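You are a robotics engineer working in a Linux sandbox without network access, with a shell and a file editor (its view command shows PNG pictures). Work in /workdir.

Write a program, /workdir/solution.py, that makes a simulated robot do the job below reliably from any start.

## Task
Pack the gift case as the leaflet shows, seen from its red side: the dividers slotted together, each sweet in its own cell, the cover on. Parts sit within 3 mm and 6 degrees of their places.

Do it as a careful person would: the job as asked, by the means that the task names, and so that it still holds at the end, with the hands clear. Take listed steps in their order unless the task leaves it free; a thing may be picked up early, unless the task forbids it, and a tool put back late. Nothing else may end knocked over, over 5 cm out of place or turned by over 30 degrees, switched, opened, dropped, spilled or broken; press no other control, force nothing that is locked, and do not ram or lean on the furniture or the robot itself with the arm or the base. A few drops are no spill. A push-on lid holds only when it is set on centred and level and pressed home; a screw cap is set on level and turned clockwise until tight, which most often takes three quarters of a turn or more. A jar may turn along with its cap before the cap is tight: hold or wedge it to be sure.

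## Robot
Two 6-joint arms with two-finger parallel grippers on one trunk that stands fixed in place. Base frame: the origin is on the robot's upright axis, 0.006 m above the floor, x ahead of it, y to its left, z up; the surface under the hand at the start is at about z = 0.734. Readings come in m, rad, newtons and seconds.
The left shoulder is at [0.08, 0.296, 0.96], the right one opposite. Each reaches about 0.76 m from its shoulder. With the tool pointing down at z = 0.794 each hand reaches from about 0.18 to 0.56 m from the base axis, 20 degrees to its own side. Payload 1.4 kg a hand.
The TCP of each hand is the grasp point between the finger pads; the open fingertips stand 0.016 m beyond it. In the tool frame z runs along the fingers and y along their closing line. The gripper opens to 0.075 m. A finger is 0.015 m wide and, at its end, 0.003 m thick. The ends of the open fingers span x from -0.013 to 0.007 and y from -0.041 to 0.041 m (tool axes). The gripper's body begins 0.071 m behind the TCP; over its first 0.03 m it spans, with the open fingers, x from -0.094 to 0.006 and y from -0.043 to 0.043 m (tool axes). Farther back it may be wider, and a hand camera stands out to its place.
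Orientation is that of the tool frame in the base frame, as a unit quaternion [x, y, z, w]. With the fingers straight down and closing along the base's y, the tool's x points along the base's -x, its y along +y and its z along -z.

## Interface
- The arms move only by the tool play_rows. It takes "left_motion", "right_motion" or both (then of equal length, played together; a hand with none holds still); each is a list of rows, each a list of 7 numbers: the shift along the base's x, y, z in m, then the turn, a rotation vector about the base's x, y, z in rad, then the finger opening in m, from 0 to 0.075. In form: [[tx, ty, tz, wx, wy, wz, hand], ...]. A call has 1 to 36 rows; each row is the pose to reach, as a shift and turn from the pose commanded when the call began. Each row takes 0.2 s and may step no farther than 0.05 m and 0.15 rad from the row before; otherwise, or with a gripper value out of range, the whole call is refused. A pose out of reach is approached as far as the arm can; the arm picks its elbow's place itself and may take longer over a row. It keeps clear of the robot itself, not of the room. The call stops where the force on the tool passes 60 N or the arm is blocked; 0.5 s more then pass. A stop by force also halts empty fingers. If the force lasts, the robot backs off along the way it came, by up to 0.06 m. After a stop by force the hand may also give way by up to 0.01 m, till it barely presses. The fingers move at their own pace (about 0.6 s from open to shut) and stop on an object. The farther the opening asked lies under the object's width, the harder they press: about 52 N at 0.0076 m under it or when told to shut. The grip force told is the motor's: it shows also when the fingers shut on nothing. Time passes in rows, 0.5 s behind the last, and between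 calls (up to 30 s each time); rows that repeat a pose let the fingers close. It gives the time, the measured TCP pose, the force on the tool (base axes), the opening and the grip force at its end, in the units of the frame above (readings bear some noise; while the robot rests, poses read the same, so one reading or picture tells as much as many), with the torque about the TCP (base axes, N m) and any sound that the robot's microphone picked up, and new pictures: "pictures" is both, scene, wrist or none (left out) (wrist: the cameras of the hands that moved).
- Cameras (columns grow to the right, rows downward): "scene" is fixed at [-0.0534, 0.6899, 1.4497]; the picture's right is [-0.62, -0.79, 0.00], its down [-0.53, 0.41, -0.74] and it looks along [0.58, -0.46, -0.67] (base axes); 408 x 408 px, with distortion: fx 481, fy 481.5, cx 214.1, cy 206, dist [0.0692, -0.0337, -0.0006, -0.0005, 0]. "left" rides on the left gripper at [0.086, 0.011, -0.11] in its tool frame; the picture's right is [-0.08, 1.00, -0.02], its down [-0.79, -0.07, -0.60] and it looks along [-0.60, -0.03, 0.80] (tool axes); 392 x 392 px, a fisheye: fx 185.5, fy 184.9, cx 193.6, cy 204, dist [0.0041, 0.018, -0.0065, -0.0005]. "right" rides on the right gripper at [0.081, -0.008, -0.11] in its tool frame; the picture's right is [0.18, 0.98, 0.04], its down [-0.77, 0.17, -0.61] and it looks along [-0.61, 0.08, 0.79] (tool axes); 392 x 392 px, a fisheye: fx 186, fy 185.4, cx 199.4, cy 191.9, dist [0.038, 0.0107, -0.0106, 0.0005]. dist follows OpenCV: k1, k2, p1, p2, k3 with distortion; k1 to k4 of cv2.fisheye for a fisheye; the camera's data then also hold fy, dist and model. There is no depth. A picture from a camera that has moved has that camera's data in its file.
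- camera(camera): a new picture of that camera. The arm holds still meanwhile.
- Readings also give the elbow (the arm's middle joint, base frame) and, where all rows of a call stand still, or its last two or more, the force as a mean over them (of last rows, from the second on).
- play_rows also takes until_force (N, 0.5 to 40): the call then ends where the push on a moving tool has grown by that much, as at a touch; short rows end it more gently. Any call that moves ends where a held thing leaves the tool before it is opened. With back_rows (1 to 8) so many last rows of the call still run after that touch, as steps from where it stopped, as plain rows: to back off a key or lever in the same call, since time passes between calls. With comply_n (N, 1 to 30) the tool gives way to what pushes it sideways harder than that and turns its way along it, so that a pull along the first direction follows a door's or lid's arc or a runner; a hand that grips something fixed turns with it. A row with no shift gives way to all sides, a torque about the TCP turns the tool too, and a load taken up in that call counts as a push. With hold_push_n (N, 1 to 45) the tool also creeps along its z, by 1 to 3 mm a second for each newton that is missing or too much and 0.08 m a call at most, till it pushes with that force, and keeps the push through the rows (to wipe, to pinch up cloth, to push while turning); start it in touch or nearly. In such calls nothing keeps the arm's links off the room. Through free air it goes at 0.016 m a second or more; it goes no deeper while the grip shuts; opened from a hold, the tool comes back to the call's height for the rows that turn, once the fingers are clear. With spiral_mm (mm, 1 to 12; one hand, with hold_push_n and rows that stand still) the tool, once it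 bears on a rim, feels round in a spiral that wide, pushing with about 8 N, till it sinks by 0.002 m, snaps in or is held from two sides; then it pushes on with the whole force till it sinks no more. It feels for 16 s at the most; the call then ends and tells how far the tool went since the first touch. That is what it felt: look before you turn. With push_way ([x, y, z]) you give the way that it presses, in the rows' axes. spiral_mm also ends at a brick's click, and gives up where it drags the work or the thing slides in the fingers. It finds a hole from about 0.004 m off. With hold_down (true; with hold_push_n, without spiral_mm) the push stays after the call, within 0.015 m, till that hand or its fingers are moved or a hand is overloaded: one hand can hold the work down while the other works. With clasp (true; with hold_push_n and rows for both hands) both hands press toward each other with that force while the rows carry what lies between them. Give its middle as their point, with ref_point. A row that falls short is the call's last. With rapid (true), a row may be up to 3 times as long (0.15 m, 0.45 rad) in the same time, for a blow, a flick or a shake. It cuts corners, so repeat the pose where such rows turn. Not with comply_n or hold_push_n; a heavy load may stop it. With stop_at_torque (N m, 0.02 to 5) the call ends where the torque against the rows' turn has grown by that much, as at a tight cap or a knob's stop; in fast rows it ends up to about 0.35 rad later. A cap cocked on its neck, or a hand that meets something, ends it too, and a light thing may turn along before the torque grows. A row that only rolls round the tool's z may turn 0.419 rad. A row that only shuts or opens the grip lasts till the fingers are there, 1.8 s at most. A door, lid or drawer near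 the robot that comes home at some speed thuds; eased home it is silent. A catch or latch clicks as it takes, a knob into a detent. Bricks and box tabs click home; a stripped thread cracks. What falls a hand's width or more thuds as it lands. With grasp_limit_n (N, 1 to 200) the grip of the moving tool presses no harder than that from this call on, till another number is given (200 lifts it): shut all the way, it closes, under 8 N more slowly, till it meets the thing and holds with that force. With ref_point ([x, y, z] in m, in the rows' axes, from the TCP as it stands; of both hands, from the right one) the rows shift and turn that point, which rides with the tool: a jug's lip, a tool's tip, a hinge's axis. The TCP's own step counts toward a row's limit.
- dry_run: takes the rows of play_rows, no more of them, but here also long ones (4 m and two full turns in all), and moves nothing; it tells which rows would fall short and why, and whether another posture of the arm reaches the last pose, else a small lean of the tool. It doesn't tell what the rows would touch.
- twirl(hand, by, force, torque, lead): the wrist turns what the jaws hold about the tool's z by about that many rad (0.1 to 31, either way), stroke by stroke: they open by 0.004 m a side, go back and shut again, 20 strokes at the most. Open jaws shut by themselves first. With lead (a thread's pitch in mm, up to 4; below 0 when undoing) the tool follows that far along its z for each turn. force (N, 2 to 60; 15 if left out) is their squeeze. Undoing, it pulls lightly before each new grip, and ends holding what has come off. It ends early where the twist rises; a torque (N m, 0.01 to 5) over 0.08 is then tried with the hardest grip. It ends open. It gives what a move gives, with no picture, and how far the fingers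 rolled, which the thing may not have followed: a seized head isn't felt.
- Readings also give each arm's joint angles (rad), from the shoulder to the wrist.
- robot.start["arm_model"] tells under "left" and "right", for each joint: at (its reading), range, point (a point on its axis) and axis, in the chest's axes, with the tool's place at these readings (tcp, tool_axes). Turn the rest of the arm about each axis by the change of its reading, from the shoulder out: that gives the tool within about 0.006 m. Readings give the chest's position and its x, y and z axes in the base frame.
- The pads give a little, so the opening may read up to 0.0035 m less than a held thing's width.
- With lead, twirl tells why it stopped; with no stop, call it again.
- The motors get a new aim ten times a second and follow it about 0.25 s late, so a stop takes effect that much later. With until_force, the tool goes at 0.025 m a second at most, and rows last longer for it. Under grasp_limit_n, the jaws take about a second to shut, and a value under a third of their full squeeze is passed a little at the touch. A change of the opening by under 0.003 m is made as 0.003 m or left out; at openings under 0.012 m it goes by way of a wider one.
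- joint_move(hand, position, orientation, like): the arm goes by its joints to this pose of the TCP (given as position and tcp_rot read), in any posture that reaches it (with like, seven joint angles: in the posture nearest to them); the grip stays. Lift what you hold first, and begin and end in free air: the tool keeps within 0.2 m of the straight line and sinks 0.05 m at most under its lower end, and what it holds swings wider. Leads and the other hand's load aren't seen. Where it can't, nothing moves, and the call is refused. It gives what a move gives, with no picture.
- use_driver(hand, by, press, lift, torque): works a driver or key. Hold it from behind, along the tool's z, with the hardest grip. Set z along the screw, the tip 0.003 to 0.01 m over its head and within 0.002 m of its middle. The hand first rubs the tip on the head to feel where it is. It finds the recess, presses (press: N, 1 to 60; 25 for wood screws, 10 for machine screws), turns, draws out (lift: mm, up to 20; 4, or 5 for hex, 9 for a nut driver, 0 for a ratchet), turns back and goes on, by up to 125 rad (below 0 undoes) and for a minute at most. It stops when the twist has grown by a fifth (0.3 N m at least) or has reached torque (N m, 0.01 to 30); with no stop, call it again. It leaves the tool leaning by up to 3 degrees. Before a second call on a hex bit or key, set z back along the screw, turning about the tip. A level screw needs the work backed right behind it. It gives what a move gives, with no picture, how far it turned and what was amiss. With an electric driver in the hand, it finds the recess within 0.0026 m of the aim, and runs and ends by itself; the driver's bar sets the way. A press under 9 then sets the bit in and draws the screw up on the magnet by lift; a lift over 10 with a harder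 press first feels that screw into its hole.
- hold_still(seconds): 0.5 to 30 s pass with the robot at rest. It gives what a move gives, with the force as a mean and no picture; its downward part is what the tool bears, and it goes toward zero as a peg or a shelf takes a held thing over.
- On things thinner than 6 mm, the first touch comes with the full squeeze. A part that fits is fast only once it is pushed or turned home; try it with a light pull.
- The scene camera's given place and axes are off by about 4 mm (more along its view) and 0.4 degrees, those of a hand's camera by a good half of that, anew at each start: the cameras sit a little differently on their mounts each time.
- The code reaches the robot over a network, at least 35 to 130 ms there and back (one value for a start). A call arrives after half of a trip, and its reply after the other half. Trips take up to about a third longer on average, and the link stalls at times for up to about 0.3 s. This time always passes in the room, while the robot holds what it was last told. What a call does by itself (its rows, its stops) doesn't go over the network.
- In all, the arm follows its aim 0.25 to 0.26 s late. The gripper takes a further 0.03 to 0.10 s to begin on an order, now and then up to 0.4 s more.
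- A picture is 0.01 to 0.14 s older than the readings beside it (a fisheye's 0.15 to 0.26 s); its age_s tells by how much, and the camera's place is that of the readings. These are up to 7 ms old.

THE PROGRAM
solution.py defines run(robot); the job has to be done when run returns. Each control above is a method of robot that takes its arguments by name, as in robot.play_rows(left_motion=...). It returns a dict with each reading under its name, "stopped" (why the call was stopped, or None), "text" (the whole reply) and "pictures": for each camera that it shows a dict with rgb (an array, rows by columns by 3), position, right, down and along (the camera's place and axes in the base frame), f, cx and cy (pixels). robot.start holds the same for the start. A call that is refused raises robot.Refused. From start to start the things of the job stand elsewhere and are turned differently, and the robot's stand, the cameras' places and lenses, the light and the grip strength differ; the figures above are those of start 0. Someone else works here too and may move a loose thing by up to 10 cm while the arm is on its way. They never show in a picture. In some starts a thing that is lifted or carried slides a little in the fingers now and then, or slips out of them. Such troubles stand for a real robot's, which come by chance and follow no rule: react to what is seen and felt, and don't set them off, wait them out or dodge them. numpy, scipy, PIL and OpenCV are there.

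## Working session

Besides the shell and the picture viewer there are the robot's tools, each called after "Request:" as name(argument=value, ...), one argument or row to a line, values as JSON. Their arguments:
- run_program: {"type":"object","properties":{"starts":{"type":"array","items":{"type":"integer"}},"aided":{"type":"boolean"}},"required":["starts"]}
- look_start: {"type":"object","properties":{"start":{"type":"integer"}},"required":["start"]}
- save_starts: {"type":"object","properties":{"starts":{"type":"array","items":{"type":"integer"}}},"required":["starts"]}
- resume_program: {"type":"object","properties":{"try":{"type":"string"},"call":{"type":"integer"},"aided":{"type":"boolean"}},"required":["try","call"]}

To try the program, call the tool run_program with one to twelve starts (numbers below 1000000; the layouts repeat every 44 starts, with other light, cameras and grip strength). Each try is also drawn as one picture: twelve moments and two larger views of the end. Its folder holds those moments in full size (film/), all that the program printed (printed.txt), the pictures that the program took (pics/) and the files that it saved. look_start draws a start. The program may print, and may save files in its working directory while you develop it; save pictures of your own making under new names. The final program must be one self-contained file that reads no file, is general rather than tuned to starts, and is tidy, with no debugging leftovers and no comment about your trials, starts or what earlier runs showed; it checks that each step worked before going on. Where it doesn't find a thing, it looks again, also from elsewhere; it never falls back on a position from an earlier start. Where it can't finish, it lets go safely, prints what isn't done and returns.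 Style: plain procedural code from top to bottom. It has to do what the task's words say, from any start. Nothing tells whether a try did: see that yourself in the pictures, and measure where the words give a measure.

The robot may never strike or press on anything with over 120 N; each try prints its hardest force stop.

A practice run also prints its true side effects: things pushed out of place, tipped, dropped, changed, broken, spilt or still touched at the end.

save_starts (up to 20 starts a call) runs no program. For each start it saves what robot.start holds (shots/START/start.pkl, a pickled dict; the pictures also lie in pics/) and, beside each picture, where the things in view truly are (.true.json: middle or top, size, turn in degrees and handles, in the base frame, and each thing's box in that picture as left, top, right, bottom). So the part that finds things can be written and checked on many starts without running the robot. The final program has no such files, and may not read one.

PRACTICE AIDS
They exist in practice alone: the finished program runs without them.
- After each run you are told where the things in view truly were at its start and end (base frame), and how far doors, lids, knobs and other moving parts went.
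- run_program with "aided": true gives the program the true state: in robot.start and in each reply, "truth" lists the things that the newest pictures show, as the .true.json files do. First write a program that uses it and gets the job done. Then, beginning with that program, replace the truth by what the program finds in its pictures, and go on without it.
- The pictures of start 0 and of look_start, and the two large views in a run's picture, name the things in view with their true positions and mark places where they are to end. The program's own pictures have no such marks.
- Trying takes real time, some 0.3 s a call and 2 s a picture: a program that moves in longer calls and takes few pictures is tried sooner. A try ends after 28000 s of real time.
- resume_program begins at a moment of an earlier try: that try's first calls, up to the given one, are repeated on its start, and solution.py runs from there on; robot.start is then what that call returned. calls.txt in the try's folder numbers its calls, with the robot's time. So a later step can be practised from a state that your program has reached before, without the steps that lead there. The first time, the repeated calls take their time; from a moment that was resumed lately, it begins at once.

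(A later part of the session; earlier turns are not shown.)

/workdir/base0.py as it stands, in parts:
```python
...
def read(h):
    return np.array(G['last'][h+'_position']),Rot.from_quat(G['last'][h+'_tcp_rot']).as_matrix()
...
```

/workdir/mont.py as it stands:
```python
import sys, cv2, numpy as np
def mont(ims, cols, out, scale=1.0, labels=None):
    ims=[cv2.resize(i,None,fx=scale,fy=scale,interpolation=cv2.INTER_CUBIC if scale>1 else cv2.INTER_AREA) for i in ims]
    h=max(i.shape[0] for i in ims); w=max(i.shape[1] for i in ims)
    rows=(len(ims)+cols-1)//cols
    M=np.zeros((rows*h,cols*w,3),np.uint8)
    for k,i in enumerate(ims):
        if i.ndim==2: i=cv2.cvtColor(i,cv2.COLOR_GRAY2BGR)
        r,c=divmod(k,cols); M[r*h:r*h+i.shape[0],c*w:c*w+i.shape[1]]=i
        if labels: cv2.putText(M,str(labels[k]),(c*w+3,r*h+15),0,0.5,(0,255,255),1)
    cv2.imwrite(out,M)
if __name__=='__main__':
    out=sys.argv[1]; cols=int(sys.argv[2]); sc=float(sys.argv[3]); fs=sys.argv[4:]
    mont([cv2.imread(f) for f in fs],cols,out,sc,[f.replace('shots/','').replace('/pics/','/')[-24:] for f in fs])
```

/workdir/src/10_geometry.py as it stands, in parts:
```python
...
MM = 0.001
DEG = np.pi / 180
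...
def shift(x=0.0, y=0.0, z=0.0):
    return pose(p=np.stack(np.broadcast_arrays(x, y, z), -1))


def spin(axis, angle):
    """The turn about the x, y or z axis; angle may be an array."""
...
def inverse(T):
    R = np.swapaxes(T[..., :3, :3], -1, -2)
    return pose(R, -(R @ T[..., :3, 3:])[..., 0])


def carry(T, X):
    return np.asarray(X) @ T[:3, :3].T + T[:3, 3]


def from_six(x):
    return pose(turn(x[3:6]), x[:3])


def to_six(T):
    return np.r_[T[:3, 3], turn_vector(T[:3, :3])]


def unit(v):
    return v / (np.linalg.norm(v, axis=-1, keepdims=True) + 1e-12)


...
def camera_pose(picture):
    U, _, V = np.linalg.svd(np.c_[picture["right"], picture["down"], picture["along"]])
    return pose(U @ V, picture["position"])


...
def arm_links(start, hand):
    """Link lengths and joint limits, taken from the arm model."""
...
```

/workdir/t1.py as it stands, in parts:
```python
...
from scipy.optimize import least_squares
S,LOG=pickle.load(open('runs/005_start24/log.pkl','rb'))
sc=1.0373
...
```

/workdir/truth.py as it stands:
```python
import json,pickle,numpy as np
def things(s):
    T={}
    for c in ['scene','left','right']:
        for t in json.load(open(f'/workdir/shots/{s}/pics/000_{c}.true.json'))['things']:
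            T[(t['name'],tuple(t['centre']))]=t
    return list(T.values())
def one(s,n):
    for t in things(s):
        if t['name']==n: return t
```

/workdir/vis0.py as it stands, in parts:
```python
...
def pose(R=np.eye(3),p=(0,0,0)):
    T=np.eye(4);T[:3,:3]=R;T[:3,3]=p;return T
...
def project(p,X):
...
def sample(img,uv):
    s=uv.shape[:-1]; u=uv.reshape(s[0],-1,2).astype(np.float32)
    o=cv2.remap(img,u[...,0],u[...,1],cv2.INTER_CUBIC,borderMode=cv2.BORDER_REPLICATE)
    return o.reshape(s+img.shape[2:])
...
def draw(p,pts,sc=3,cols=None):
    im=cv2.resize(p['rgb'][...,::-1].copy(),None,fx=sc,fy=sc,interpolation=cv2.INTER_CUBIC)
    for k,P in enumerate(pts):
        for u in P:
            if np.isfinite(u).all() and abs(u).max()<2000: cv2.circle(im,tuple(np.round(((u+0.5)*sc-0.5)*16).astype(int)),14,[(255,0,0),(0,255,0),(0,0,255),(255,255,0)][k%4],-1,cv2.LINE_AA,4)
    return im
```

View /workdir/v/a.png

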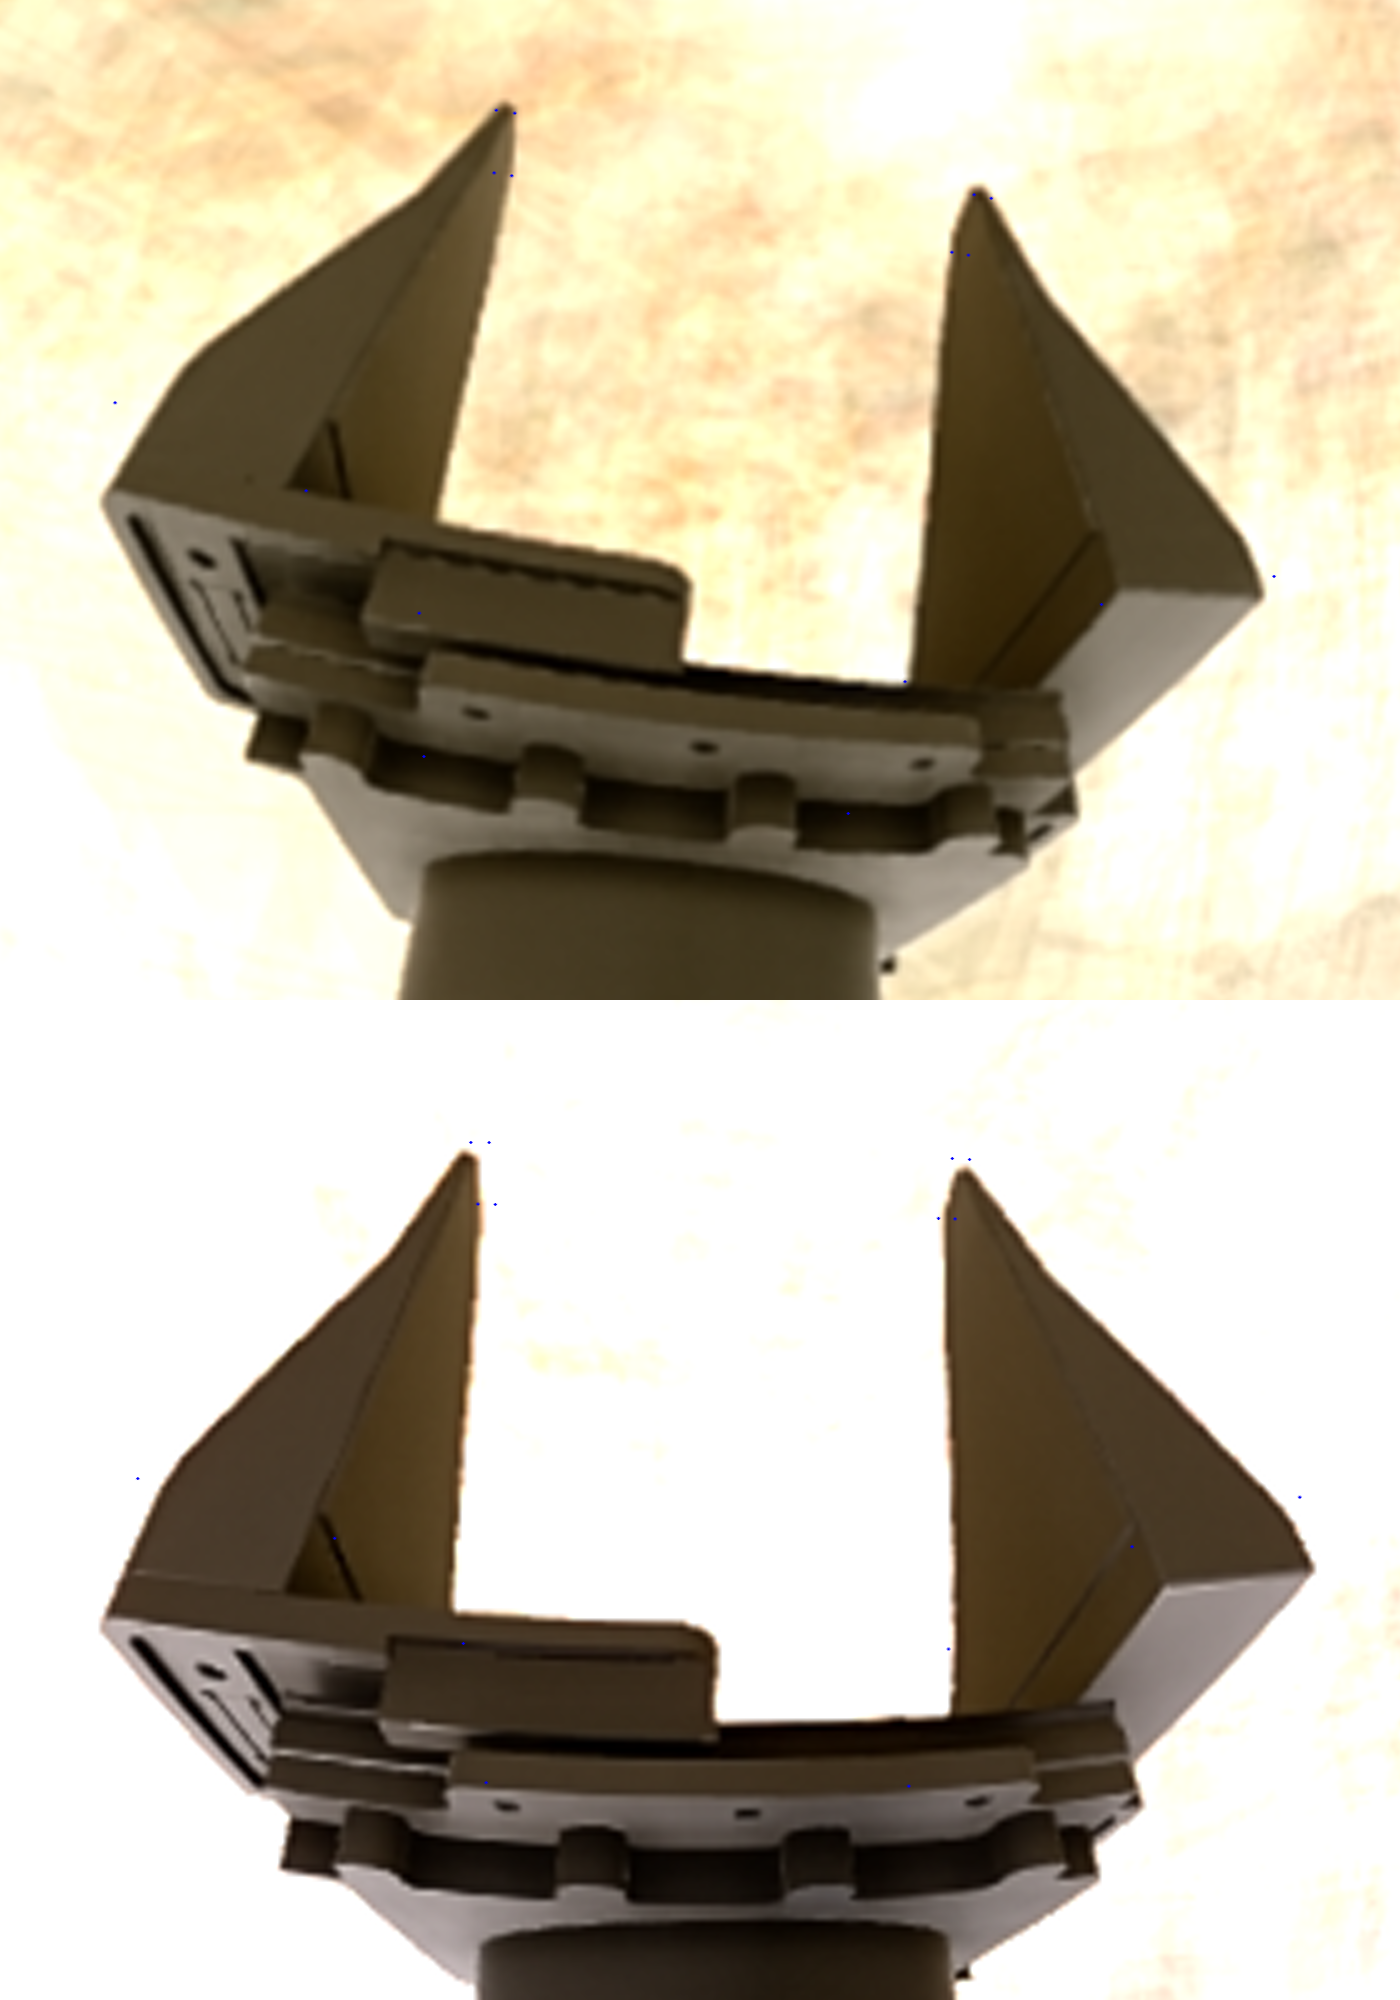

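```bash
cd /workdir && cat > src/20_models.py <<'E'
# ---------------------------------------------------------------- shapes of the parts (mm, at size 1)

TABLE, WOOD, LINING, RED, GREEN, GOLD, RACK, BLOCK, OTHER = range(9)

# Hue of each material against a grey table, as log(red / green) and log(blue / green).
HUES = np.array([[0, 0], [0.25, -0.65], [0.03, -0.14], [0.95, -0.3], [-0.9, -0.3],
                 [0.25, -1.3], [0.4, -0.55], [0.55, -0.1], [0, 0]])

CASE_INNER, CASE_OUTER, CASE_FLOOR, CASE_STEP, CASE_TOP = 83.0, 92.0, 5.0, 19.0, 27.0
CELL = 56.2
DIVIDER_LENGTH = {GREEN: 169.5, GOLD: 164.0}
DIVIDER_HEIGHT, DIVIDER_THICKNESS, NOTCH = 20.2, 3.0, 4.0
RACK_SIZE, RACK_SLOTS, RACK_SEAT = (112.5, 201.0, 12.0), (-45.2, -15.1, 15.1, 45.2), 6.0


def box(x, y, z):
    return np.array([[a, b, c] for a in x for b in y for c in z], float)


def make_model(solids, size=1.0, spacing=4.0):
    """Bounding planes and edge points of convex solids, each given as its corners and its material."""
    planes, points, tangents = [], [], []
    for corners, material in solids:
        sides = np.unique(ConvexHull(corners).equations.round(5), axis=0)
        planes.append(sides * [1, 1, 1, size * MM])
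        touches = (np.abs(corners @ sides[:, :3].T + sides[:, 3]) < 0.01).astype(int)
        for i, j in zip(*np.nonzero(np.triu(touches @ touches.T >= 2, 1))):
            edge = corners[j] - corners[i]
            count = max(1, round(np.linalg.norm(edge) / spacing)) if material != OTHER else 0
            points.append(corners[i] + (np.arange(count)[:, None] + 0.5) / max(count, 1) * edge)
            tangents.append(np.tile(unit(edge), (count, 1)))
    most = max(map(len, planes))
    points, first = np.unique(np.concatenate(points).round(3), axis=0, return_index=True)
    return {"planes": np.array([np.resize(p, (most, 4)) for p in planes]),
            "materials": np.array([material for _, material in solids]),
            "points": points * size * MM, "tangents": np.concatenate(tangents)[first]}


def placed(solids, T):
    """The solids moved by a pose whose shift is in mm."""
    return [(carry(T, corners), material) for corners, material in solids]


def mitred_walls(profile, materials):
    wall = np.array([[-r, s * r, z] for r, z in profile for s in (1, -1)], float)
    return [(carry(spin("z", k * np.pi / 2), wall), material) for k, material in enumerate(materials)]


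def case_solids():
    """The case: its origin is on the table, x points away from the red side."""
    rim = [(CASE_INNER, CASE_FLOOR), (CASE_INNER, CASE_TOP), (87.0, CASE_TOP), (89.3, 24.7), (89.3, CASE_FLOOR)]
    step = [(89.3, 0), (89.3, CASE_STEP), (CASE_OUTER, CASE_STEP), (CASE_OUTER, 0)]
    solids = mitred_walls(rim, [WOOD] * 4) + mitred_walls(step, [RED] + [WOOD] * 3)
    solids.append((box((-88, 88), (-88, 88), (0, CASE_FLOOR)), LINING))
    for k in range(4):
        solids += placed([(box((55, 107), (55, 107), (0, 10)), OTHER)], spin("z", k * np.pi / 2))
    return solids


def divider_solids(material):
    """A divider along x, its origin in the middle of its lower edge; green is notched above, gold below."""
    end, half, thick = DIVIDER_LENGTH[material] / 2, DIVIDER_HEIGHT / 2, (-DIVIDER_THICKNESS / 2, DIVIDER_THICKNESS / 2)
    whole, notched = ((0, half), (half, 2 * half)) if material == GREEN else ((half, 2 * half), (0, half))
    near, far = (CELL - NOTCH) / 2, (CELL + NOTCH) / 2
    pieces = [box(x, thick, notched) for x in ((-end, -far), (-near, near), (far, end))]
    return [(corners, material) for corners in pieces + [box((-end, end), thick, whole)]]


def rack_solids():
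    x, y, z = RACK_SIZE
    return [(box((-x / 2, x / 2), (-y / 2, y / 2), (0, z)), RACK)]


def hand_solids(opening):
    """Corners of the fingers and the gripper's body in tool axes (m)."""
    tip = [[6, 0, 16], [6, 3, 16], [-7, 0, 16], [-7, 3, 16]]
    waist = [[6, 1.5, -15], [6, 8, -15], [-36, 1.5, -15], [-36, 8, -15]]
    root = [[6, 4, -69], [6, 24, -49], [6, 24, -69], [-60, 3, -39], [-60, 18, -39], [-60, 4, -69], [-60, 24, -69]]
    finger = [np.array(tip + waist), np.array(waist + root), box((-95, -60), (4, 24), (-69, -48))]
    solids = [(part * MM + [0, opening / 2, 0]) * [1, s, 1] for part in finger for s in (1, -1)]
    return solids + [box((-95, 6), (-50, 50), (-90, -63)) * MM, box((-75, -14), (-33, 33), (-190, -90)) * MM]


E
cat > src/30_edges.py <<'E'
# ---------------------------------------------------------------- fitting shapes to the edges in a picture

def prepare(picture, mount=None, opening=0.075):
    """Adds hue, brightness and a mask of the pixels that neither the lens rim nor the hand takes up."""
    view = dict(picture, image=picture["rgb"].astype(np.float32))
    height, width = view["image"].shape[:2]
    hidden = np.zeros((height, width), np.uint8)
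    hidden[[0, -1]] = hidden[:, [0, -1]] = 1
    if mount is not None:
        v, u = np.mgrid[:height, :width]
        hidden[np.hypot(u - view["cx"], v - view["cy"]) > LENS_RIM * view["f"]] = 1
        for corners in hand_solids(opening):
            paint(hidden, view, carry(inverse(mount), corners))
    view["free"] = (cv2.dilate(hidden, cv2.getStructuringElement(cv2.MORPH_ELLIPSE, (7, 7))) == 0).astype(np.float32)
    logs = np.log(cv2.GaussianBlur(view["image"], (0, 0), 0.6) + 8)
    hue = logs[..., [0, 2]] - logs[..., [1]]
    plain = hue[(view["free"] > 0) & (logs[..., 1] > 3.7) & (logs.max(2) < 5.5) & (np.abs(hue).max(2) < 0.45)]
    grey = np.median(plain, 0) if len(plain) else np.zeros(2)
    for reach in (0.12, 0.07, 0.05):
        near = plain[np.linalg.norm(plain - grey, axis=1) < reach]
        grey = np.median(near, 0) if len(near) else grey
    view["hue"], view["light"] = (hue - grey).astype(np.float32), logs.mean(2)
    return view


LENS_RIM = 1.1


def paint(mask, view, corners):
    """Fills the outline of a convex solid, given by its corners in the camera's axes."""
    share = np.linspace(0, 0.5, 4)[:, None, None, None]
    points = (corners[:, None] * (1 - share) + corners[None] * share).reshape(-1, 3)
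    outline = cv2.convexHull(project(view, points).astype(np.float32))
    cv2.fillConvexPoly(mask, outline.round().astype(np.int32), 1)


def cast(model, origin, directions):
    """For each ray: how far along it the model is hit, on which material and on which face."""
    planes = model["planes"]
    depth = -(planes[..., :3] @ origin + planes[..., 3])
    slope = (directions @ planes[..., :3].reshape(-1, 3).T).reshape(len(directions), *depth.shape) + 1e-15
    t = depth / slope
    entering = np.where(slope < 0, t, -np.inf)
    enter, leave = entering.max(2), np.where(slope > 0, t, np.inf).min(2)
    enter = np.where((enter < leave) & (enter > 0), enter, np.inf)
    ray, which = np.arange(len(directions)), enter.argmin(1)
    hit = np.isfinite(enter[ray, which])
    material = np.where(hit, model["materials"][which], TABLE)
    face = planes[which, entering[ray, which].argmax(1)] @ [1.3, 3.1, 7.7, 1000.0]
    return enter[ray, which], material, np.where(hit, face + 1000 * material, 0)


def visible_edges(view, model, T, apart=1.5):
    """The edge points of a model, at pose T in the camera's axes, that show in the picture."""
    eye = inverse(T)[:3, 3]
    X, tangents = model["points"], model["tangents"]
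    keep = sample(view["free"], project(view, carry(T, X))) > 0.99
    keep[keep] = cast(model, eye, X[keep] - eye)[0] > 0.9995
    X, tangents = X[keep], tangents[keep]
    sight = X - eye
    pixel = unit(np.cross(sight, tangents)) * np.linalg.norm(sight, axis=1, keepdims=True) / view["f"]
    _, materials, faces = zip(*[cast(model, eye, sight + k * pixel) for k in (-apart, -0.05, 0.05, apart)])
    same = np.abs(np.diff(faces, axis=0)) < 0.01
    uv = project(view, carry(T, X))
    along = unit(project(view, carry(T, X + 0.1 * MM * tangents)) - uv)
    normal = along[:, ::-1] * [-1, 1]
    normal *= np.sign(((project(view, carry(T, X + pixel)) - uv) * normal).sum(1, keepdims=True))
    edges = {"points": X, "normal": normal, "behind": materials[1], "ahead": materials[2], "alone": same[0] & same[2]}
    return chosen(edges, ~same[1] & (materials[1] != OTHER) & (materials[2] != OTHER))


def chosen(edges, keep):
    return {key: value[keep] for key, value in edges.items()}


def profiles(image, uv, normal, offsets):
    along = normal[:, None, ::-1] * [-1, 1]
    line = uv[:, None] + offsets[:, None] * normal[:, None]
    return sum(sample(image, line + k * along, cv2.INTER_CUBIC) for k in (-1, 0, 1)) / 3


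def peaks(offsets, scores, spread):
    """Place and height of the best local maximum of each row, nearer ones preferred."""
    a, b, c = scores[:, :-2], scores[:, 1:-1], scores[:, 2:]
    height = np.where((b >= a) & (b > c), b, 0)
    row, k = np.arange(len(scores)), (height * np.exp(-0.5 * (offsets[1:-1] / spread) ** 2)).argmax(1)
    a, b, c = a[row, k], b[row, k], c[row, k]
    between = np.clip(0.5 * (a - c) / np.minimum(a - 2 * b + c, -1e-9), -1, 1)
    return offsets[k + 1] + (offsets[1] - offsets[0]) * between, height[row, k]


def hue_edges(view, edges, T, reach):
    """Looks along each edge's normal for the change from one material's hue to the other's."""
    edges = chosen(edges, np.linalg.norm(HUES[edges["ahead"]] - HUES[edges["behind"]], axis=1) > 0.3)
    uv = project(view, carry(T, edges["points"]))
    offsets = np.arange(-reach - 1.5, reach + 1.6, 0.5)
    hue = profiles(view["hue"], uv, edges["normal"], offsets)
    start, change = HUES[edges["behind"]][:, None], (HUES[edges["ahead"]] - HUES[edges["behind"]])[:, None]
    share = np.clip(((hue - start) * change).sum(2) / (change ** 2).sum(2), 0, 1)
    fits = np.exp(-((hue - start - share[..., None] * change) ** 2).sum(2) / 0.6)
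    free = sample(view["free"], uv[:, None] + offsets[3:-3, None] * edges["normal"][:, None])
    rise = (share[:, 6:] + share[:, 4:-2] - share[:, 2:-4] - share[:, :-6]) / 2
    found, strength = peaks(offsets[3:-3], rise * fits[:, 3:-3] * free, reach)
    return dict(edges, found=uv + found[:, None] * edges["normal"], seen=strength > 0.1)


def sharp_edges(view, edges, T, reach):
    """Finds the steepest change of colour next to each edge that has no other edge close by."""
    edges = chosen(edges, edges["alone"])
    uv = project(view, carry(T, edges["points"]))
    offsets = np.arange(-reach - 0.75, reach + 0.8, 0.25)
    colour = profiles(view["image"], uv, edges["normal"], offsets)
    found, strength = peaks(offsets[3:-3], np.linalg.norm(colour[:, 6:] - colour[:, :-6], axis=2), 2 * reach)
    return dict(edges, found=uv + found[:, None] * edges["normal"], seen=strength > 4 + 0.08 * colour.mean((1, 2)))


def solve_pose(view, edges, T, expected, stiffness, noise):
    """Robust fit of a pose to found edges, held to the expected pose by a 6 x 6 weight in the model's axes."""
    edges = chosen(edges, edges["seen"])
    X, normal = edges["points"], edges["normal"]
    for _ in range(5):
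        P = carry(T, X)
        uv = project(view, P)
        miss = ((uv - edges["found"]) * normal).sum(1)
        slope = np.stack([((project(view, P + 1e-5 * T[:3, k]) - uv) * normal).sum(1) for k in range(3)], 1) / 1e-5
        J = np.c_[slope, np.cross(X, slope)]
        weight = 0.15 / (noise ** 2 + miss ** 2) / (1 + (miss / (4 * noise)) ** 2)
        information = J.T @ (J * weight[:, None])
        pull = J.T @ (weight * miss) + stiffness @ to_six(inverse(expected) @ T)
        T = T @ from_six(-np.linalg.solve(information + stiffness, pull))
    return T, information, miss


def leeway(shift_by, turn_by, about=(0, 0, 0)):
    """The weight for a pose that may be off by so much shift, and so much turn about the given point."""
    A = np.eye(6)
    A[:3, 3:] = np.cross(np.eye(3), about).T
    A /= np.r_[np.ones(3) * shift_by, np.ones(3) * turn_by][:, None]
    return A.T @ A


def fit_pose(view, model, expected, stiffness, reach):
    """The model's pose in the camera's axes, how well it is fixed, and the share of its edges that were found."""
    T = expected
    while reach > 2.5:
        edges = visible_edges(view, model, T)
        for _ in range(2):
            T = solve_pose(view, hue_edges(view, edges, T, round(reach)), T, expected, stiffness, reach / 5)[0]
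            reach *= 0.72
    for reaches in ((2.0, 1.5), (1.5, 1.25)):
        edges = visible_edges(view, model, T)
        for reach in reaches:
            found = sharp_edges(view, edges, T, reach)
            T, information, miss = solve_pose(view, found, T, expected, stiffness, reach / 5)
    outline = hue_edges(view, edges, T, 4)
    off = ((project(view, carry(T, outline["points"])) - outline["found"]) * outline["normal"]).sum(1)
    share = np.sum(outline["seen"] & (np.abs(off) < 1.3)) / (len(off) + 5)
    return {"pose": T, "information": information, "share": share, "edges": found, "miss": miss}


E
cat > dev.py <<'E'
import glob,pickle,sys,time
for f in sorted(glob.glob('/workdir/src/[0-9]*.py')): exec(compile(open(f).read(),f,'exec'))
from mont import mont
from vis0 import draw
import truth as TR
np.set_printoptions(precision=3,suppress=True,linewidth=200)
def rd(r,h): return pose(Rotation.from_quat(r[h+'_tcp_rot']).as_matrix(),r[h+'_position'])
def six(T):
    x=to_six(T); return np.r_[x[:3]*1000,np.degrees(x[3:])].round(2)
SC=[0.9571,0.9341,0.9761,0.9617,1.0319,1.069,1.0237,1.0637,0.9329,1.0431,0.9376,1.0615,1.0421,1.0503,0.9457,1.0236,0.9888,0.9281,0.9271,1.0584,0.9296,1.069,1.0428,0.9534,1.0373,0.9841,0.9406,0.9434,0.9816,0.9608,0.9764,1.0319,0.9728,1.032,1.0468,0.9279,0.969,1.0434,1.056,0.9691,1.0299,0.9483,1.0616,0.9457]
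def true_pose(t): return shift(t['centre'][0],t['centre'][1],t['foot_top_z'][0])@spin('z',(t['yaw']+90)*DEG)
def overlay(view,fit,sc=2):
    e=fit['edges']; return draw(view,[project(view,carry(fit['pose'],e['points'])),e['found'][e['seen']]],sc)
E
cat > t2.py <<'E'
from dev import *
out={};ims=[];lab=[]
for s in [0,7,14,27,20,23]:
    S,LOG=pickle.load(open(f'runs/007_start{s}/log.pkl','rb'))
    t=[t for l in LOG for t in l[2]['truth'] if t['name']=='gift case'][0]; W=true_pose(t)
    model=make_model(case_solids(),SC[s]); sh=[];t0=time.time()
    for h in ['right','left']:
        P=[l for l in LOG if l[1]==h]
        Ms=[inverse(rd(l[3],h))@camera_pose(l[2]['pictures'][h]) for l in P]
        M=Ms[0]@from_six(np.mean([to_six(inverse(Ms[0])@m) for m in Ms],0))
        R=[]
        for k,l in enumerate(P):
            v=prepare(l[2]['pictures'][h],M); C=camera_pose(v); tool=C@inverse(M)
            f=fit_pose(v,model,inverse(C)@W,leeway(0.006,4*DEG,carry(inverse(W),tool[:3,3])),20)
            R.append(dict(C=C,fit=f,cmd=l[4],rd=l[3])); sh.append(f['share'])
            if f['share']<0.6 or k==5: ims.append(overlay(v,f)); lab.append(f'{s} {h} {k} {f["share"]:.2f}')
        out[s,h]=dict(W=W,M=M,R=R,L=arm_links(S,h))
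    print(s,len(model['points']),(time.time()-t0)/len(sh),np.sort(sh).round(2)[[0,1,2,3,10,25,-1]],np.median([np.median(abs(r['fit']['miss'])) for r in R]))
pickle.dump(out,open('cal.pkl','wb'))
mont(ims[:12],4,'v/a.png',0.6,lab)
E
python3 t2.py
```

```text
0 2064 0.11272989000592913 [0.38 0.41 0.42 0.42 0.48 0.58 0.76] 0.23915281359442878
7 2064 0.10808100505751006 [0.47 0.51 0.55 0.56 0.6  0.67 0.93] 0.22652509863879777
14 2064 0.11181985115518375 [0.39 0.44 0.45 0.45 0.55 0.68 0.83] 0.2503399473235459
27 2064 0.11751443512585698 [0.42 0.48 0.5  0.52 0.6  0.64 0.85] 0.2046038186423843
20 2064 0.11131447188708248 [0.39 0.41 0.43 0.43 0.51 0.6  0.78] 0.2574917180352617
23 2064 0.1068409656991764 [0.   0.39 0.41 0.43 0.55 0.67 0.82] 0.24063781185976163
```

View /workdir/v/a.png

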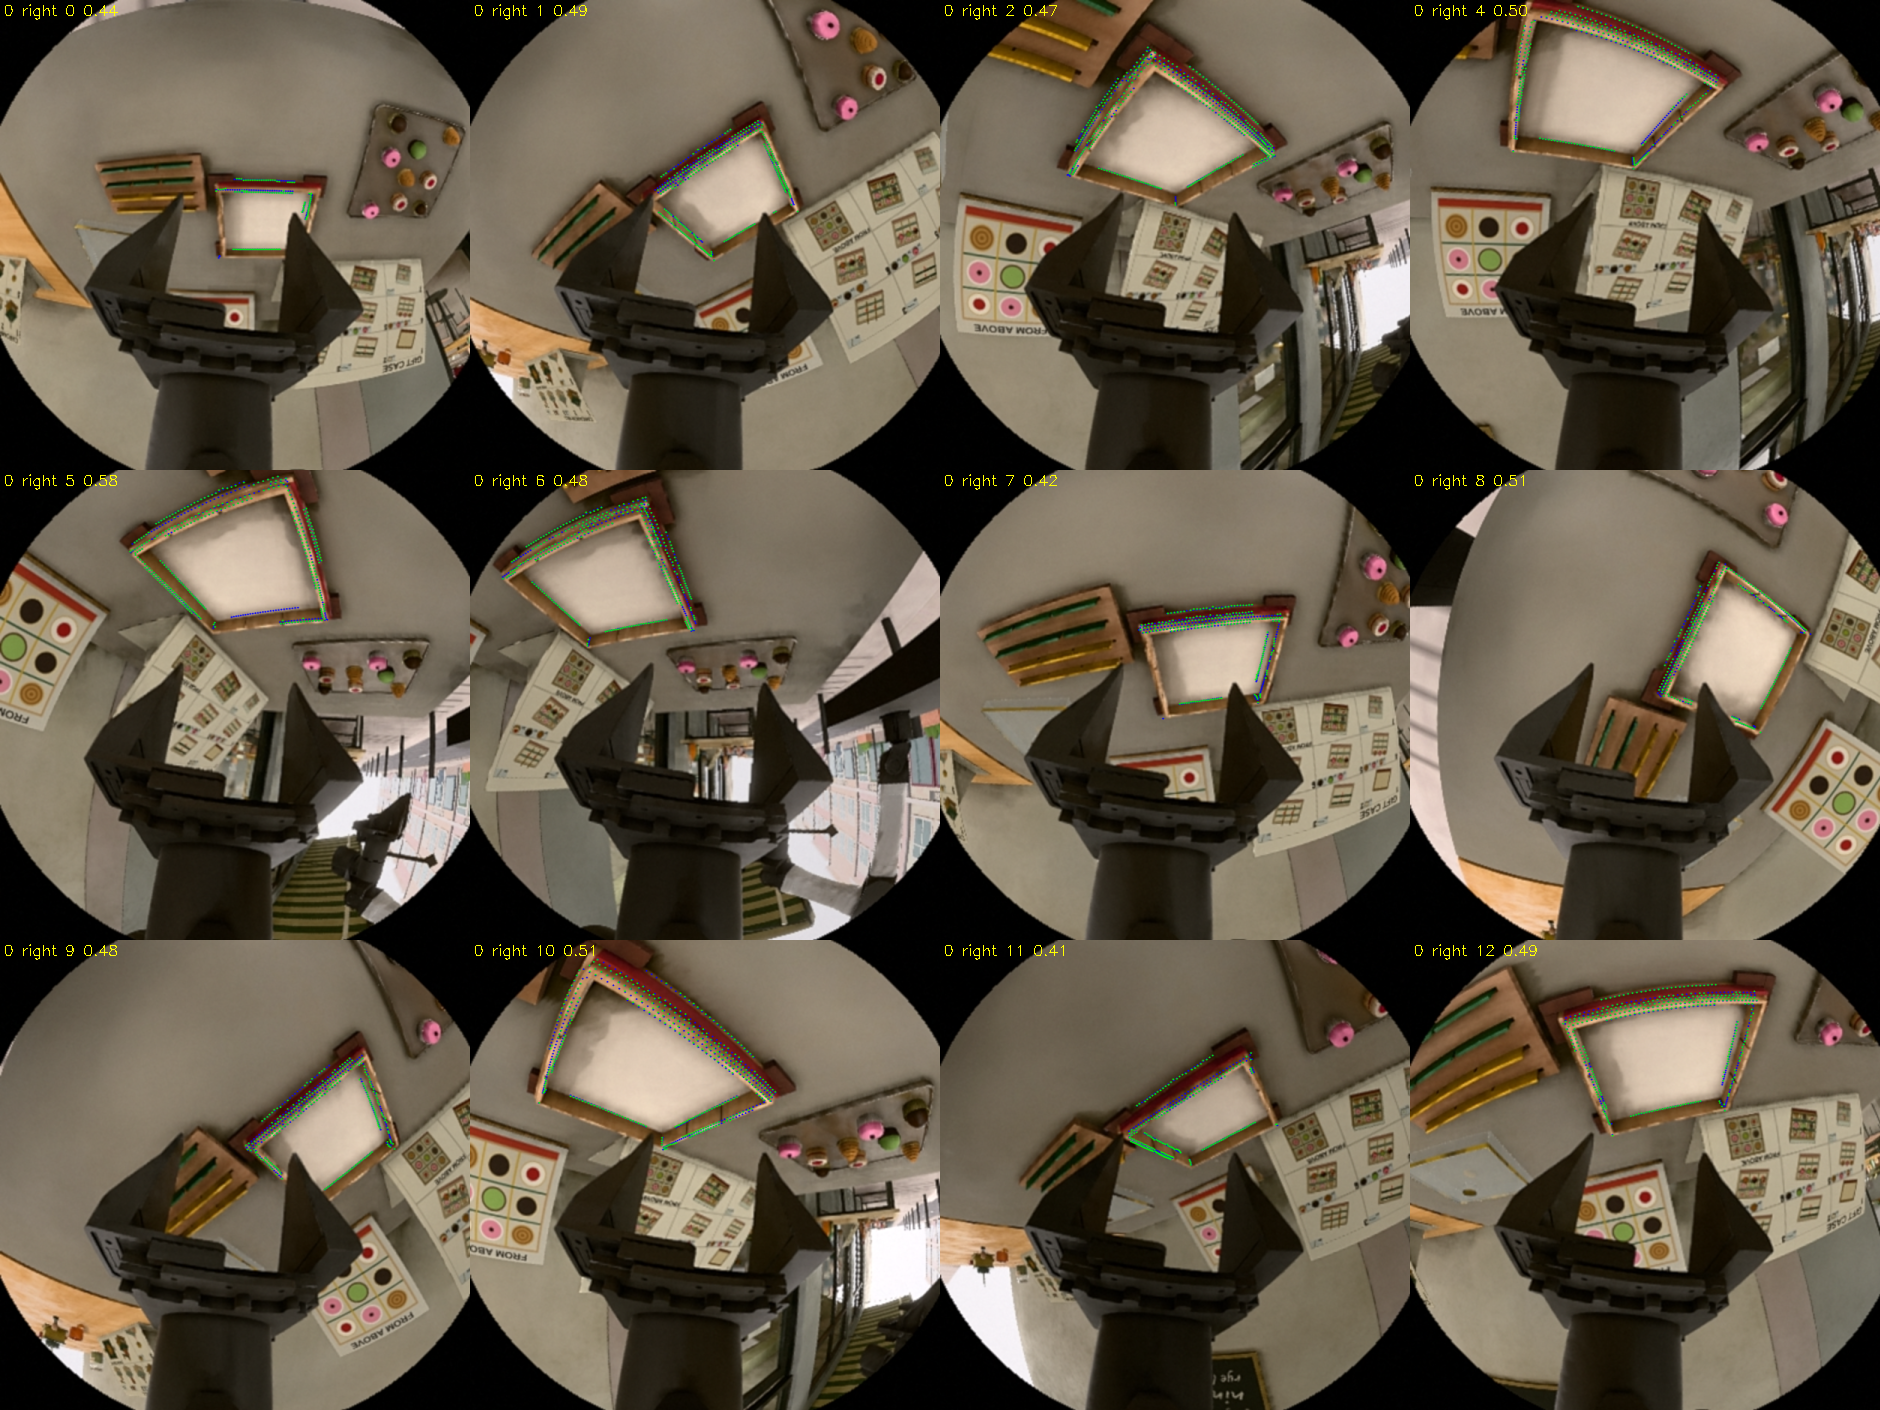

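```bash
cd /workdir && cat >> dev.py <<'E'
def point_jac(builder,g,size,spacing=4.0):
    "model and d points / d g (by nearest neighbour on a small change)"
    from scipy.spatial import cKDTree
    m=make_model(builder(g),size,spacing); J=[]
    for k in range(len(g)):
        h=np.array(g,float); h[k]+=0.03
        P=make_model(builder(h),size,spacing)['points']; d,i=cKDTree(P).query(m['points'])
        J.append(np.where(d[:,None]<1e-4,(P[i]-m['points'])/0.03,0))
    return m,np.stack(J,-1),cKDTree(m['points'])
def bundle(builder,g,sig,views,reaches=(2.5,2,1.5,1.5,1.25),spacing=4.0):
    "views: list of [view,T,size]"
    g=np.array(g,float); g0=g.copy(); n=len(g)
    for reach in reaches:
        cache={}; H=np.diag(1/np.array(sig,float)**2); b=H@(g-g0); allm=[]
        for V in views:
            v,T,size=V
            if size not in cache: cache[size]=point_jac(builder,g,size,spacing)
            m,JG,tree=cache[size]
            e=sharp_edges(v,visible_edges(v,m,T),T,reach); st=leeway(0.01,0.1)
            T,_,_=solve_pose(v,e,T,T,st,reach/5); V[1]=T; e=chosen(e,e['seen'])
            X=e['points'];P=carry(T,X);uv=project(v,P);nn=e['normal'];miss=((uv-e['found'])*nn).sum(1)
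            sl=np.stack([((project(v,P+1e-5*T[:3,k])-uv)*nn).sum(1) for k in range(3)],1)/1e-5
            J=np.c_[np.einsum('ni,nig->ng',sl,JG[tree.query(X)[1]]),sl,np.cross(X,sl)]; w=0.15/((reach/5)**2+miss**2)
            A=J.T@(J*w[:,None]); c=J.T@(w*miss); K=A[:n,n:]@np.linalg.inv(A[n:,n:]+st)
            H+=A[:n,:n]-K@A[n:,:n]; b+=c[:n]-K@c[n:]; allm.append(miss)
        g-=1.3*np.linalg.solve(H,b); print(g.round(2),np.median(abs(np.concatenate(allm))).round(3))
    print('sd',np.sqrt(np.diag(np.linalg.inv(H))).round(2))
    return g
def load_views(run,h=None):
    S,LOG=pickle.load(open(f'/workdir/runs/{run}/log.pkl','rb')); out=[]
    for l in LOG:
        if l[1]=='scene' or (h and l[1]!=h): continue
        p=l[2]['pictures'][l[1]]; M=inverse(rd(l[3],l[1]))@camera_pose(p)
        v=prepare(p,M,l[3][l[1]+'_grip_width']); v.update(M=M,C=camera_pose(p),hand=l[1],log=l); out.append(v)
    return out
def rectify(v,T,o,a,b,w,h,px):
    "plane o + a*u + b*v in model axes, mm"
    uu,vv=np.meshgrid(np.arange(-w*px,w*px+1)/px,np.arange(-h*px,h*px+1)/px)
    X=(np.array(o)+uu[...,None]*a+vv[...,None]*np.array(b))*MM
    return np.ascontiguousarray(sample(v['rgb'],project(v,carry(T,X)),cv2.INTER_CUBIC)[...,::-1])
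E
cat > t3.py <<'E'
from dev import *
def builder(g):
    ri,hf,rt,ro,hc,hs,hr,ht=g
    rim=[(ri,3),(ri,ht),(rt,ht),(ro,hc),(ro,3)]
    step=[(88,hr),(88,hs),(92,hs),(92,hr)]
    s=mitred_walls(rim,[WOOD]*4)+mitred_walls(step,[RED]+[WOOD]*3)+mitred_walls([(88,0),(88,hr),(92,hr),(92,0)],[WOOD]*4)
    s.append((box((-86,86),(-86,86),(0,hf)),LINING))
    for k in range(4): s+=placed([(box((64,106),(92,106),(0,10)),OTHER),(box((92,106),(64,106),(0,10)),OTHER)],spin('z',k*np.pi/2))
    return s
g=[83,5,87,89,25,19,5,27]
W=shift(0.477,-0.072,0.742)@spin('z',-6*DEG); m=make_model(builder(g),SC[24])
V=[]
for v in load_views('006_start24')[:6]+load_views('005_start24')[:7]:
    f=fit_pose(v,m,inverse(v['C'])@W,leeway(0.006,4*DEG),20); V.append([v,f['pose'],SC[24]]); print(round(f['share'],2),end=' ')
g=bundle(builder,g,[1]*7+[0.01],V)
ims=[]
for k,(x,y) in [(3,(-28,-86)),(2,(-28,-86)),(1,(-28,-86)),(5,(28,-86)),(9,(28,-86)),(9,(-28,-86)),(12,(-28,86)),(12,(28,86))]:
    v,T,sz=V[k]; T=T@np.diag([sz,sz,sz,1])
    im=rectify(v,T,[x,y,27],[1,0,0],[0,-1,0],10,10,20)
    for u in range(-10,11,1):
        for w in range(-10,11,1): cv2.circle(im,(200+20*u,200+20*w),2 if u==0 or w==0 else 1,(255,0,0),-1)
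    cv2.putText(im,str((inverse(V[k][1])[:3,3]*1000/sz-[x,y,27]).round()),(5,390),0,0.6,(255,255,255),2)
    ims.append(im)
mont(ims,4,'v/a.png')
C=pickle.load(open('cal.pkl','rb'))
for s in [0,7,14,27,20,23]:
    vs=load_views(f'007_start{s}'); R=C[s,'right']['R']+C[s,'left']['R']; V=[]
    m=make_model(builder(g),SC[s]); H={}
    for v,r in zip(vs,R):
        f=fit_pose(v,m,r['fit']['pose'],leeway(0.006,4*DEG),5)
        if f['share']>0.5:
            V.append([v,f['pose'],SC[s]])
            e=f['edges']; uv=project(v,carry(f['pose'],e['points']))
            for mat in range(4): H.setdefault(mat,[]).append(sample(v['hue'],uv+1.5*e['normal'])[e['ahead']==mat])
    print(s,len(V),{k:np.median(np.concatenate(x),0).round(2).tolist() for k,x in H.items()})
    bundle(builder,g,[1]*7+[0.01],V,(1.5,1.5,1.5))
E
python3 t3.py | cut -c1-250
```

```text
0.37 0.4 0.74 0.87 0.42 0.66 0.68 0.75 0.89 0.7 0.88 0.69 0.8 [83.11  5.   87.07 89.01 25.   18.7   5.   27.  ] 0.437
[82.97  5.   86.91 88.77 24.93 18.75  5.   27.  ] 0.277
[82.99  5.   86.91 88.71 24.98 18.8   5.   27.  ] 0.214
[82.93  5.   86.9  88.67 25.   18.85  5.   27.  ] 0.206
[82.93  5.   86.87 88.63 24.98 18.93  5.   27.  ] 0.192
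sd [0.07 1.   0.07 0.07 0.14 0.14 1.   0.01]
0 36 {0: [0.11999999731779099, -0.14000000059604645], 1: [0.1899999976158142, -0.25], 2: [nan, nan], 3: [0.9900000095367432, -0.07000000029802322]}
[83.01  5.   86.8  88.54 25.16 18.24  5.08 27.  ] 0.215
[83.05  5.   86.78 88.53 25.22 17.91  5.09 27.  ] 0.196
[83.09  5.   86.78 88.57 25.23 17.76  5.05 27.  ] 0.193
sd [0.06 1.   0.06 0.09 0.13 0.13 0.15 0.01]
7 47 {0: [0.10999999940395355, -0.11999999731779099], 1: [0.2199999988079071, -0.2800000011920929], 2: [nan, nan], 3: [1.2999999523162842, -0.009999999776482582]}
[82.82  5.   86.58 88.22 25.13 18.26  5.9  27.  ] 0.223
[82.79  5.   86.45 88.08 25.12 18.28  6.05 27.  ] 0.156
[82.76  5.   86.39 88.   25.06 18.33  6.12 27.  ] 0.156
sd [0.04 1.   0.05 0.08 0.14 0.08 0.09 0.01]
14 43 {0: [0.07000000029802322, -0.14000000059604645], 1: [0.15000000596046448, -0.4300000071525574], 2: [nan, nan], 3: [0.9399999976158142, -0.800000011920929]}
[82.87  5.   86.66 88.33 25.18 18.19  5.85 27.  ] 0.194
[82.87  5.   86.56 88.21 25.13 18.12  6.   27.  ] 0.143
[82.85  5.   86.51 88.17 25.13 18.13  5.99 27.  ] 0.14
sd [0.05 1.   0.06 0.07 0.13 0.11 0.16 0.01]
27 45 {0: [0.10999999940395355, -0.1599999964237213], 1: [0.25999999046325684, -0.38999998569488525], 2: [nan, nan], 3: [1.2899999618530273, -0.33000001311302185]}
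[82.9   5.   86.64 88.33 25.26 17.96  6.02 27.  ] 0.218
[82.88  5.   86.5  88.16 25.19 18.05  6.14 27.  ] 0.147
[82.89  5.   86.45 88.12 25.19 18.09  6.17 27.  ] 0.142
sd [0.04 1.   0.05 0.07 0.12 0.09 0.12 0.01]
20 39 {0: [0.15000000596046448, -0.20999999344348907], 1: [0.25, -0.4099999964237213], 2: [nan, nan], 3: [1.0499999523162842, -0.5099999904632568]}
[82.88  5.   86.79 88.48 24.89 18.53  5.37 27.  ] 0.226
[82.85  5.   86.75 88.44 24.97 18.22  5.58 27.  ] 0.227
[82.85  5.   86.75 88.39 24.93 17.99  5.66 27.  ] 0.223
sd [0.04 1.   0.05 0.09 0.19 0.14 0.17 0.01]
23 45 {0: [0.05999999865889549, -0.029999999329447746], 1: [0.20999999344348907, -0.25999999046325684], 2: [nan, nan], 3: [1.090000033378601, -0.05000000074505806]}
[82.78  5.   86.85 88.25 25.22 18.35  5.95 27.  ] 0.194
[82.73  5.   86.8  88.17 25.29 18.21  6.23 27.  ] 0.144
[82.71  5.   86.79 88.16 25.32 18.18  6.29 27.  ] 0.138
sd [0.05 1.   0.08 0.09 0.15 0.1  0.16 0.01]
numpy/_core/fromnumeric.py:3860: RuntimeWarning: Mean of empty slice.
  return _methods._mean(a, axis=axis, dtype=dtype,
numpy/_core/_methods.py:136: RuntimeWarning: invalid value encountered in divide
  ret = um.true_divide(
```

View /workdir/v/a.png

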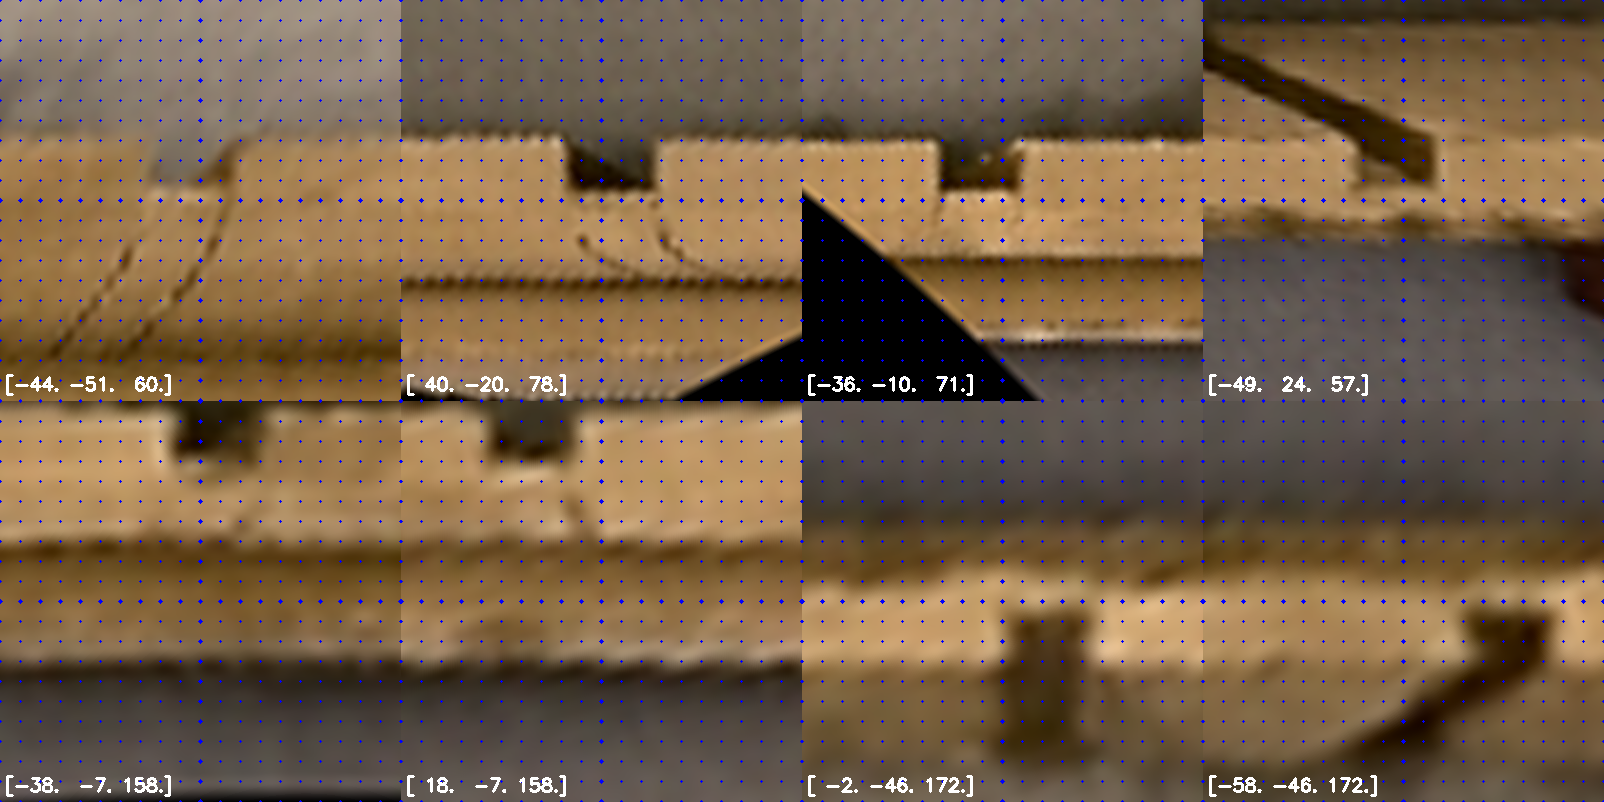

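```bash
cd /workdir && sed -i 's/box((-86,86),(-86,86),(0,hf))/box((-ri,ri),(-ri,ri),(0,hf))/; s/^g=.*/g=[82.85,5.5,86.5,88.1,25.1,18.1,6.0,27.1]/; s/step=\[(88,hr),(88,hs)/step=[(ro,hr),(ro,hs)/; s/\[x,y,27\]/[x,y,27.1]/g' t3.py && sed -i 's/{k:np.median(np.concatenate(x),0).round(2).tolist() for k,x in H.items()}/*[np.median(np.concatenate(x),0) for k,x in H.items()]/; s/uv+1.5\*e/uv+2.5*e/' t3.py && sed -i 's/g-=1.3\*np.linalg.solve(H,b); print(g.round(2),np.median(abs(np.concatenate(allm))).round(3))/g-=1.3*np.linalg.solve(H,b)/; s/    print(.sd.,np.sqrt/    print(g.round(2),np.median(abs(np.concatenate(allm))).round(3),"sd",np.sqrt/' dev.py && python3 t3.py | cut -c1-250
```

```text
0.84 0.58 0.58 0.79 0.62 0.62 0.73 0.63 0.64 0.67 0.61 0.66 0.67 0 38 [ 0.068 -0.122] [ 0.206 -0.264] [ 0.044 -0.006] [ 1.017 -0.088]
[82.92  5.38 86.65 87.94 24.7  18.44  5.87 27.1 ] 0.174 sd [0.04 0.09 0.05 0.05 0.14 0.1  0.12 0.01]
7 48 [ 0.044 -0.028] [ 0.232 -0.282] [ 0.042 -0.064] [ 1.21  -0.041]
[82.84  5.56 86.54 87.82 24.8  18.51  6.27 27.1 ] 0.153 sd [0.03 0.06 0.04 0.04 0.09 0.07 0.1  0.01]
14 46 [ 0.031 -0.036] [ 0.162 -0.461] [ 0.005 -0.086] [ 0.867 -0.728]
[82.8   5.68 86.52 88.02 25.13 18.5   6.   27.1 ] 0.147 sd [0.03 0.07 0.05 0.04 0.11 0.08 0.16 0.01]
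27 49 [ 0.023 -0.041] [ 0.263 -0.402] [ 0.06  -0.034] [ 1.178 -0.284]
[82.94  5.52 86.53 88.01 25.1  18.4   6.24 27.1 ] 0.151 sd [0.03 0.07 0.04 0.04 0.09 0.08 0.12 0.01]
20 47 [ 0.045 -0.106] [ 0.256 -0.435] [ 0.082 -0.079] [ 1.084 -0.573]
[82.66  5.84 86.99 87.92 25.2  18.32  6.54 27.1 ] 0.218 sd [0.03 0.06 0.05 0.05 0.12 0.09 0.15 0.01]
23 46 [ 0.017 -0.009] [ 0.238 -0.289] [ 0.039 -0.052] [ 1.03  -0.055]
[82.77  6.18 87.08 87.63 24.54 18.28  6.5  27.1 ] 0.15 sd [0.04 0.08 0.07 0.05 0.22 0.08 0.15 0.01]
```

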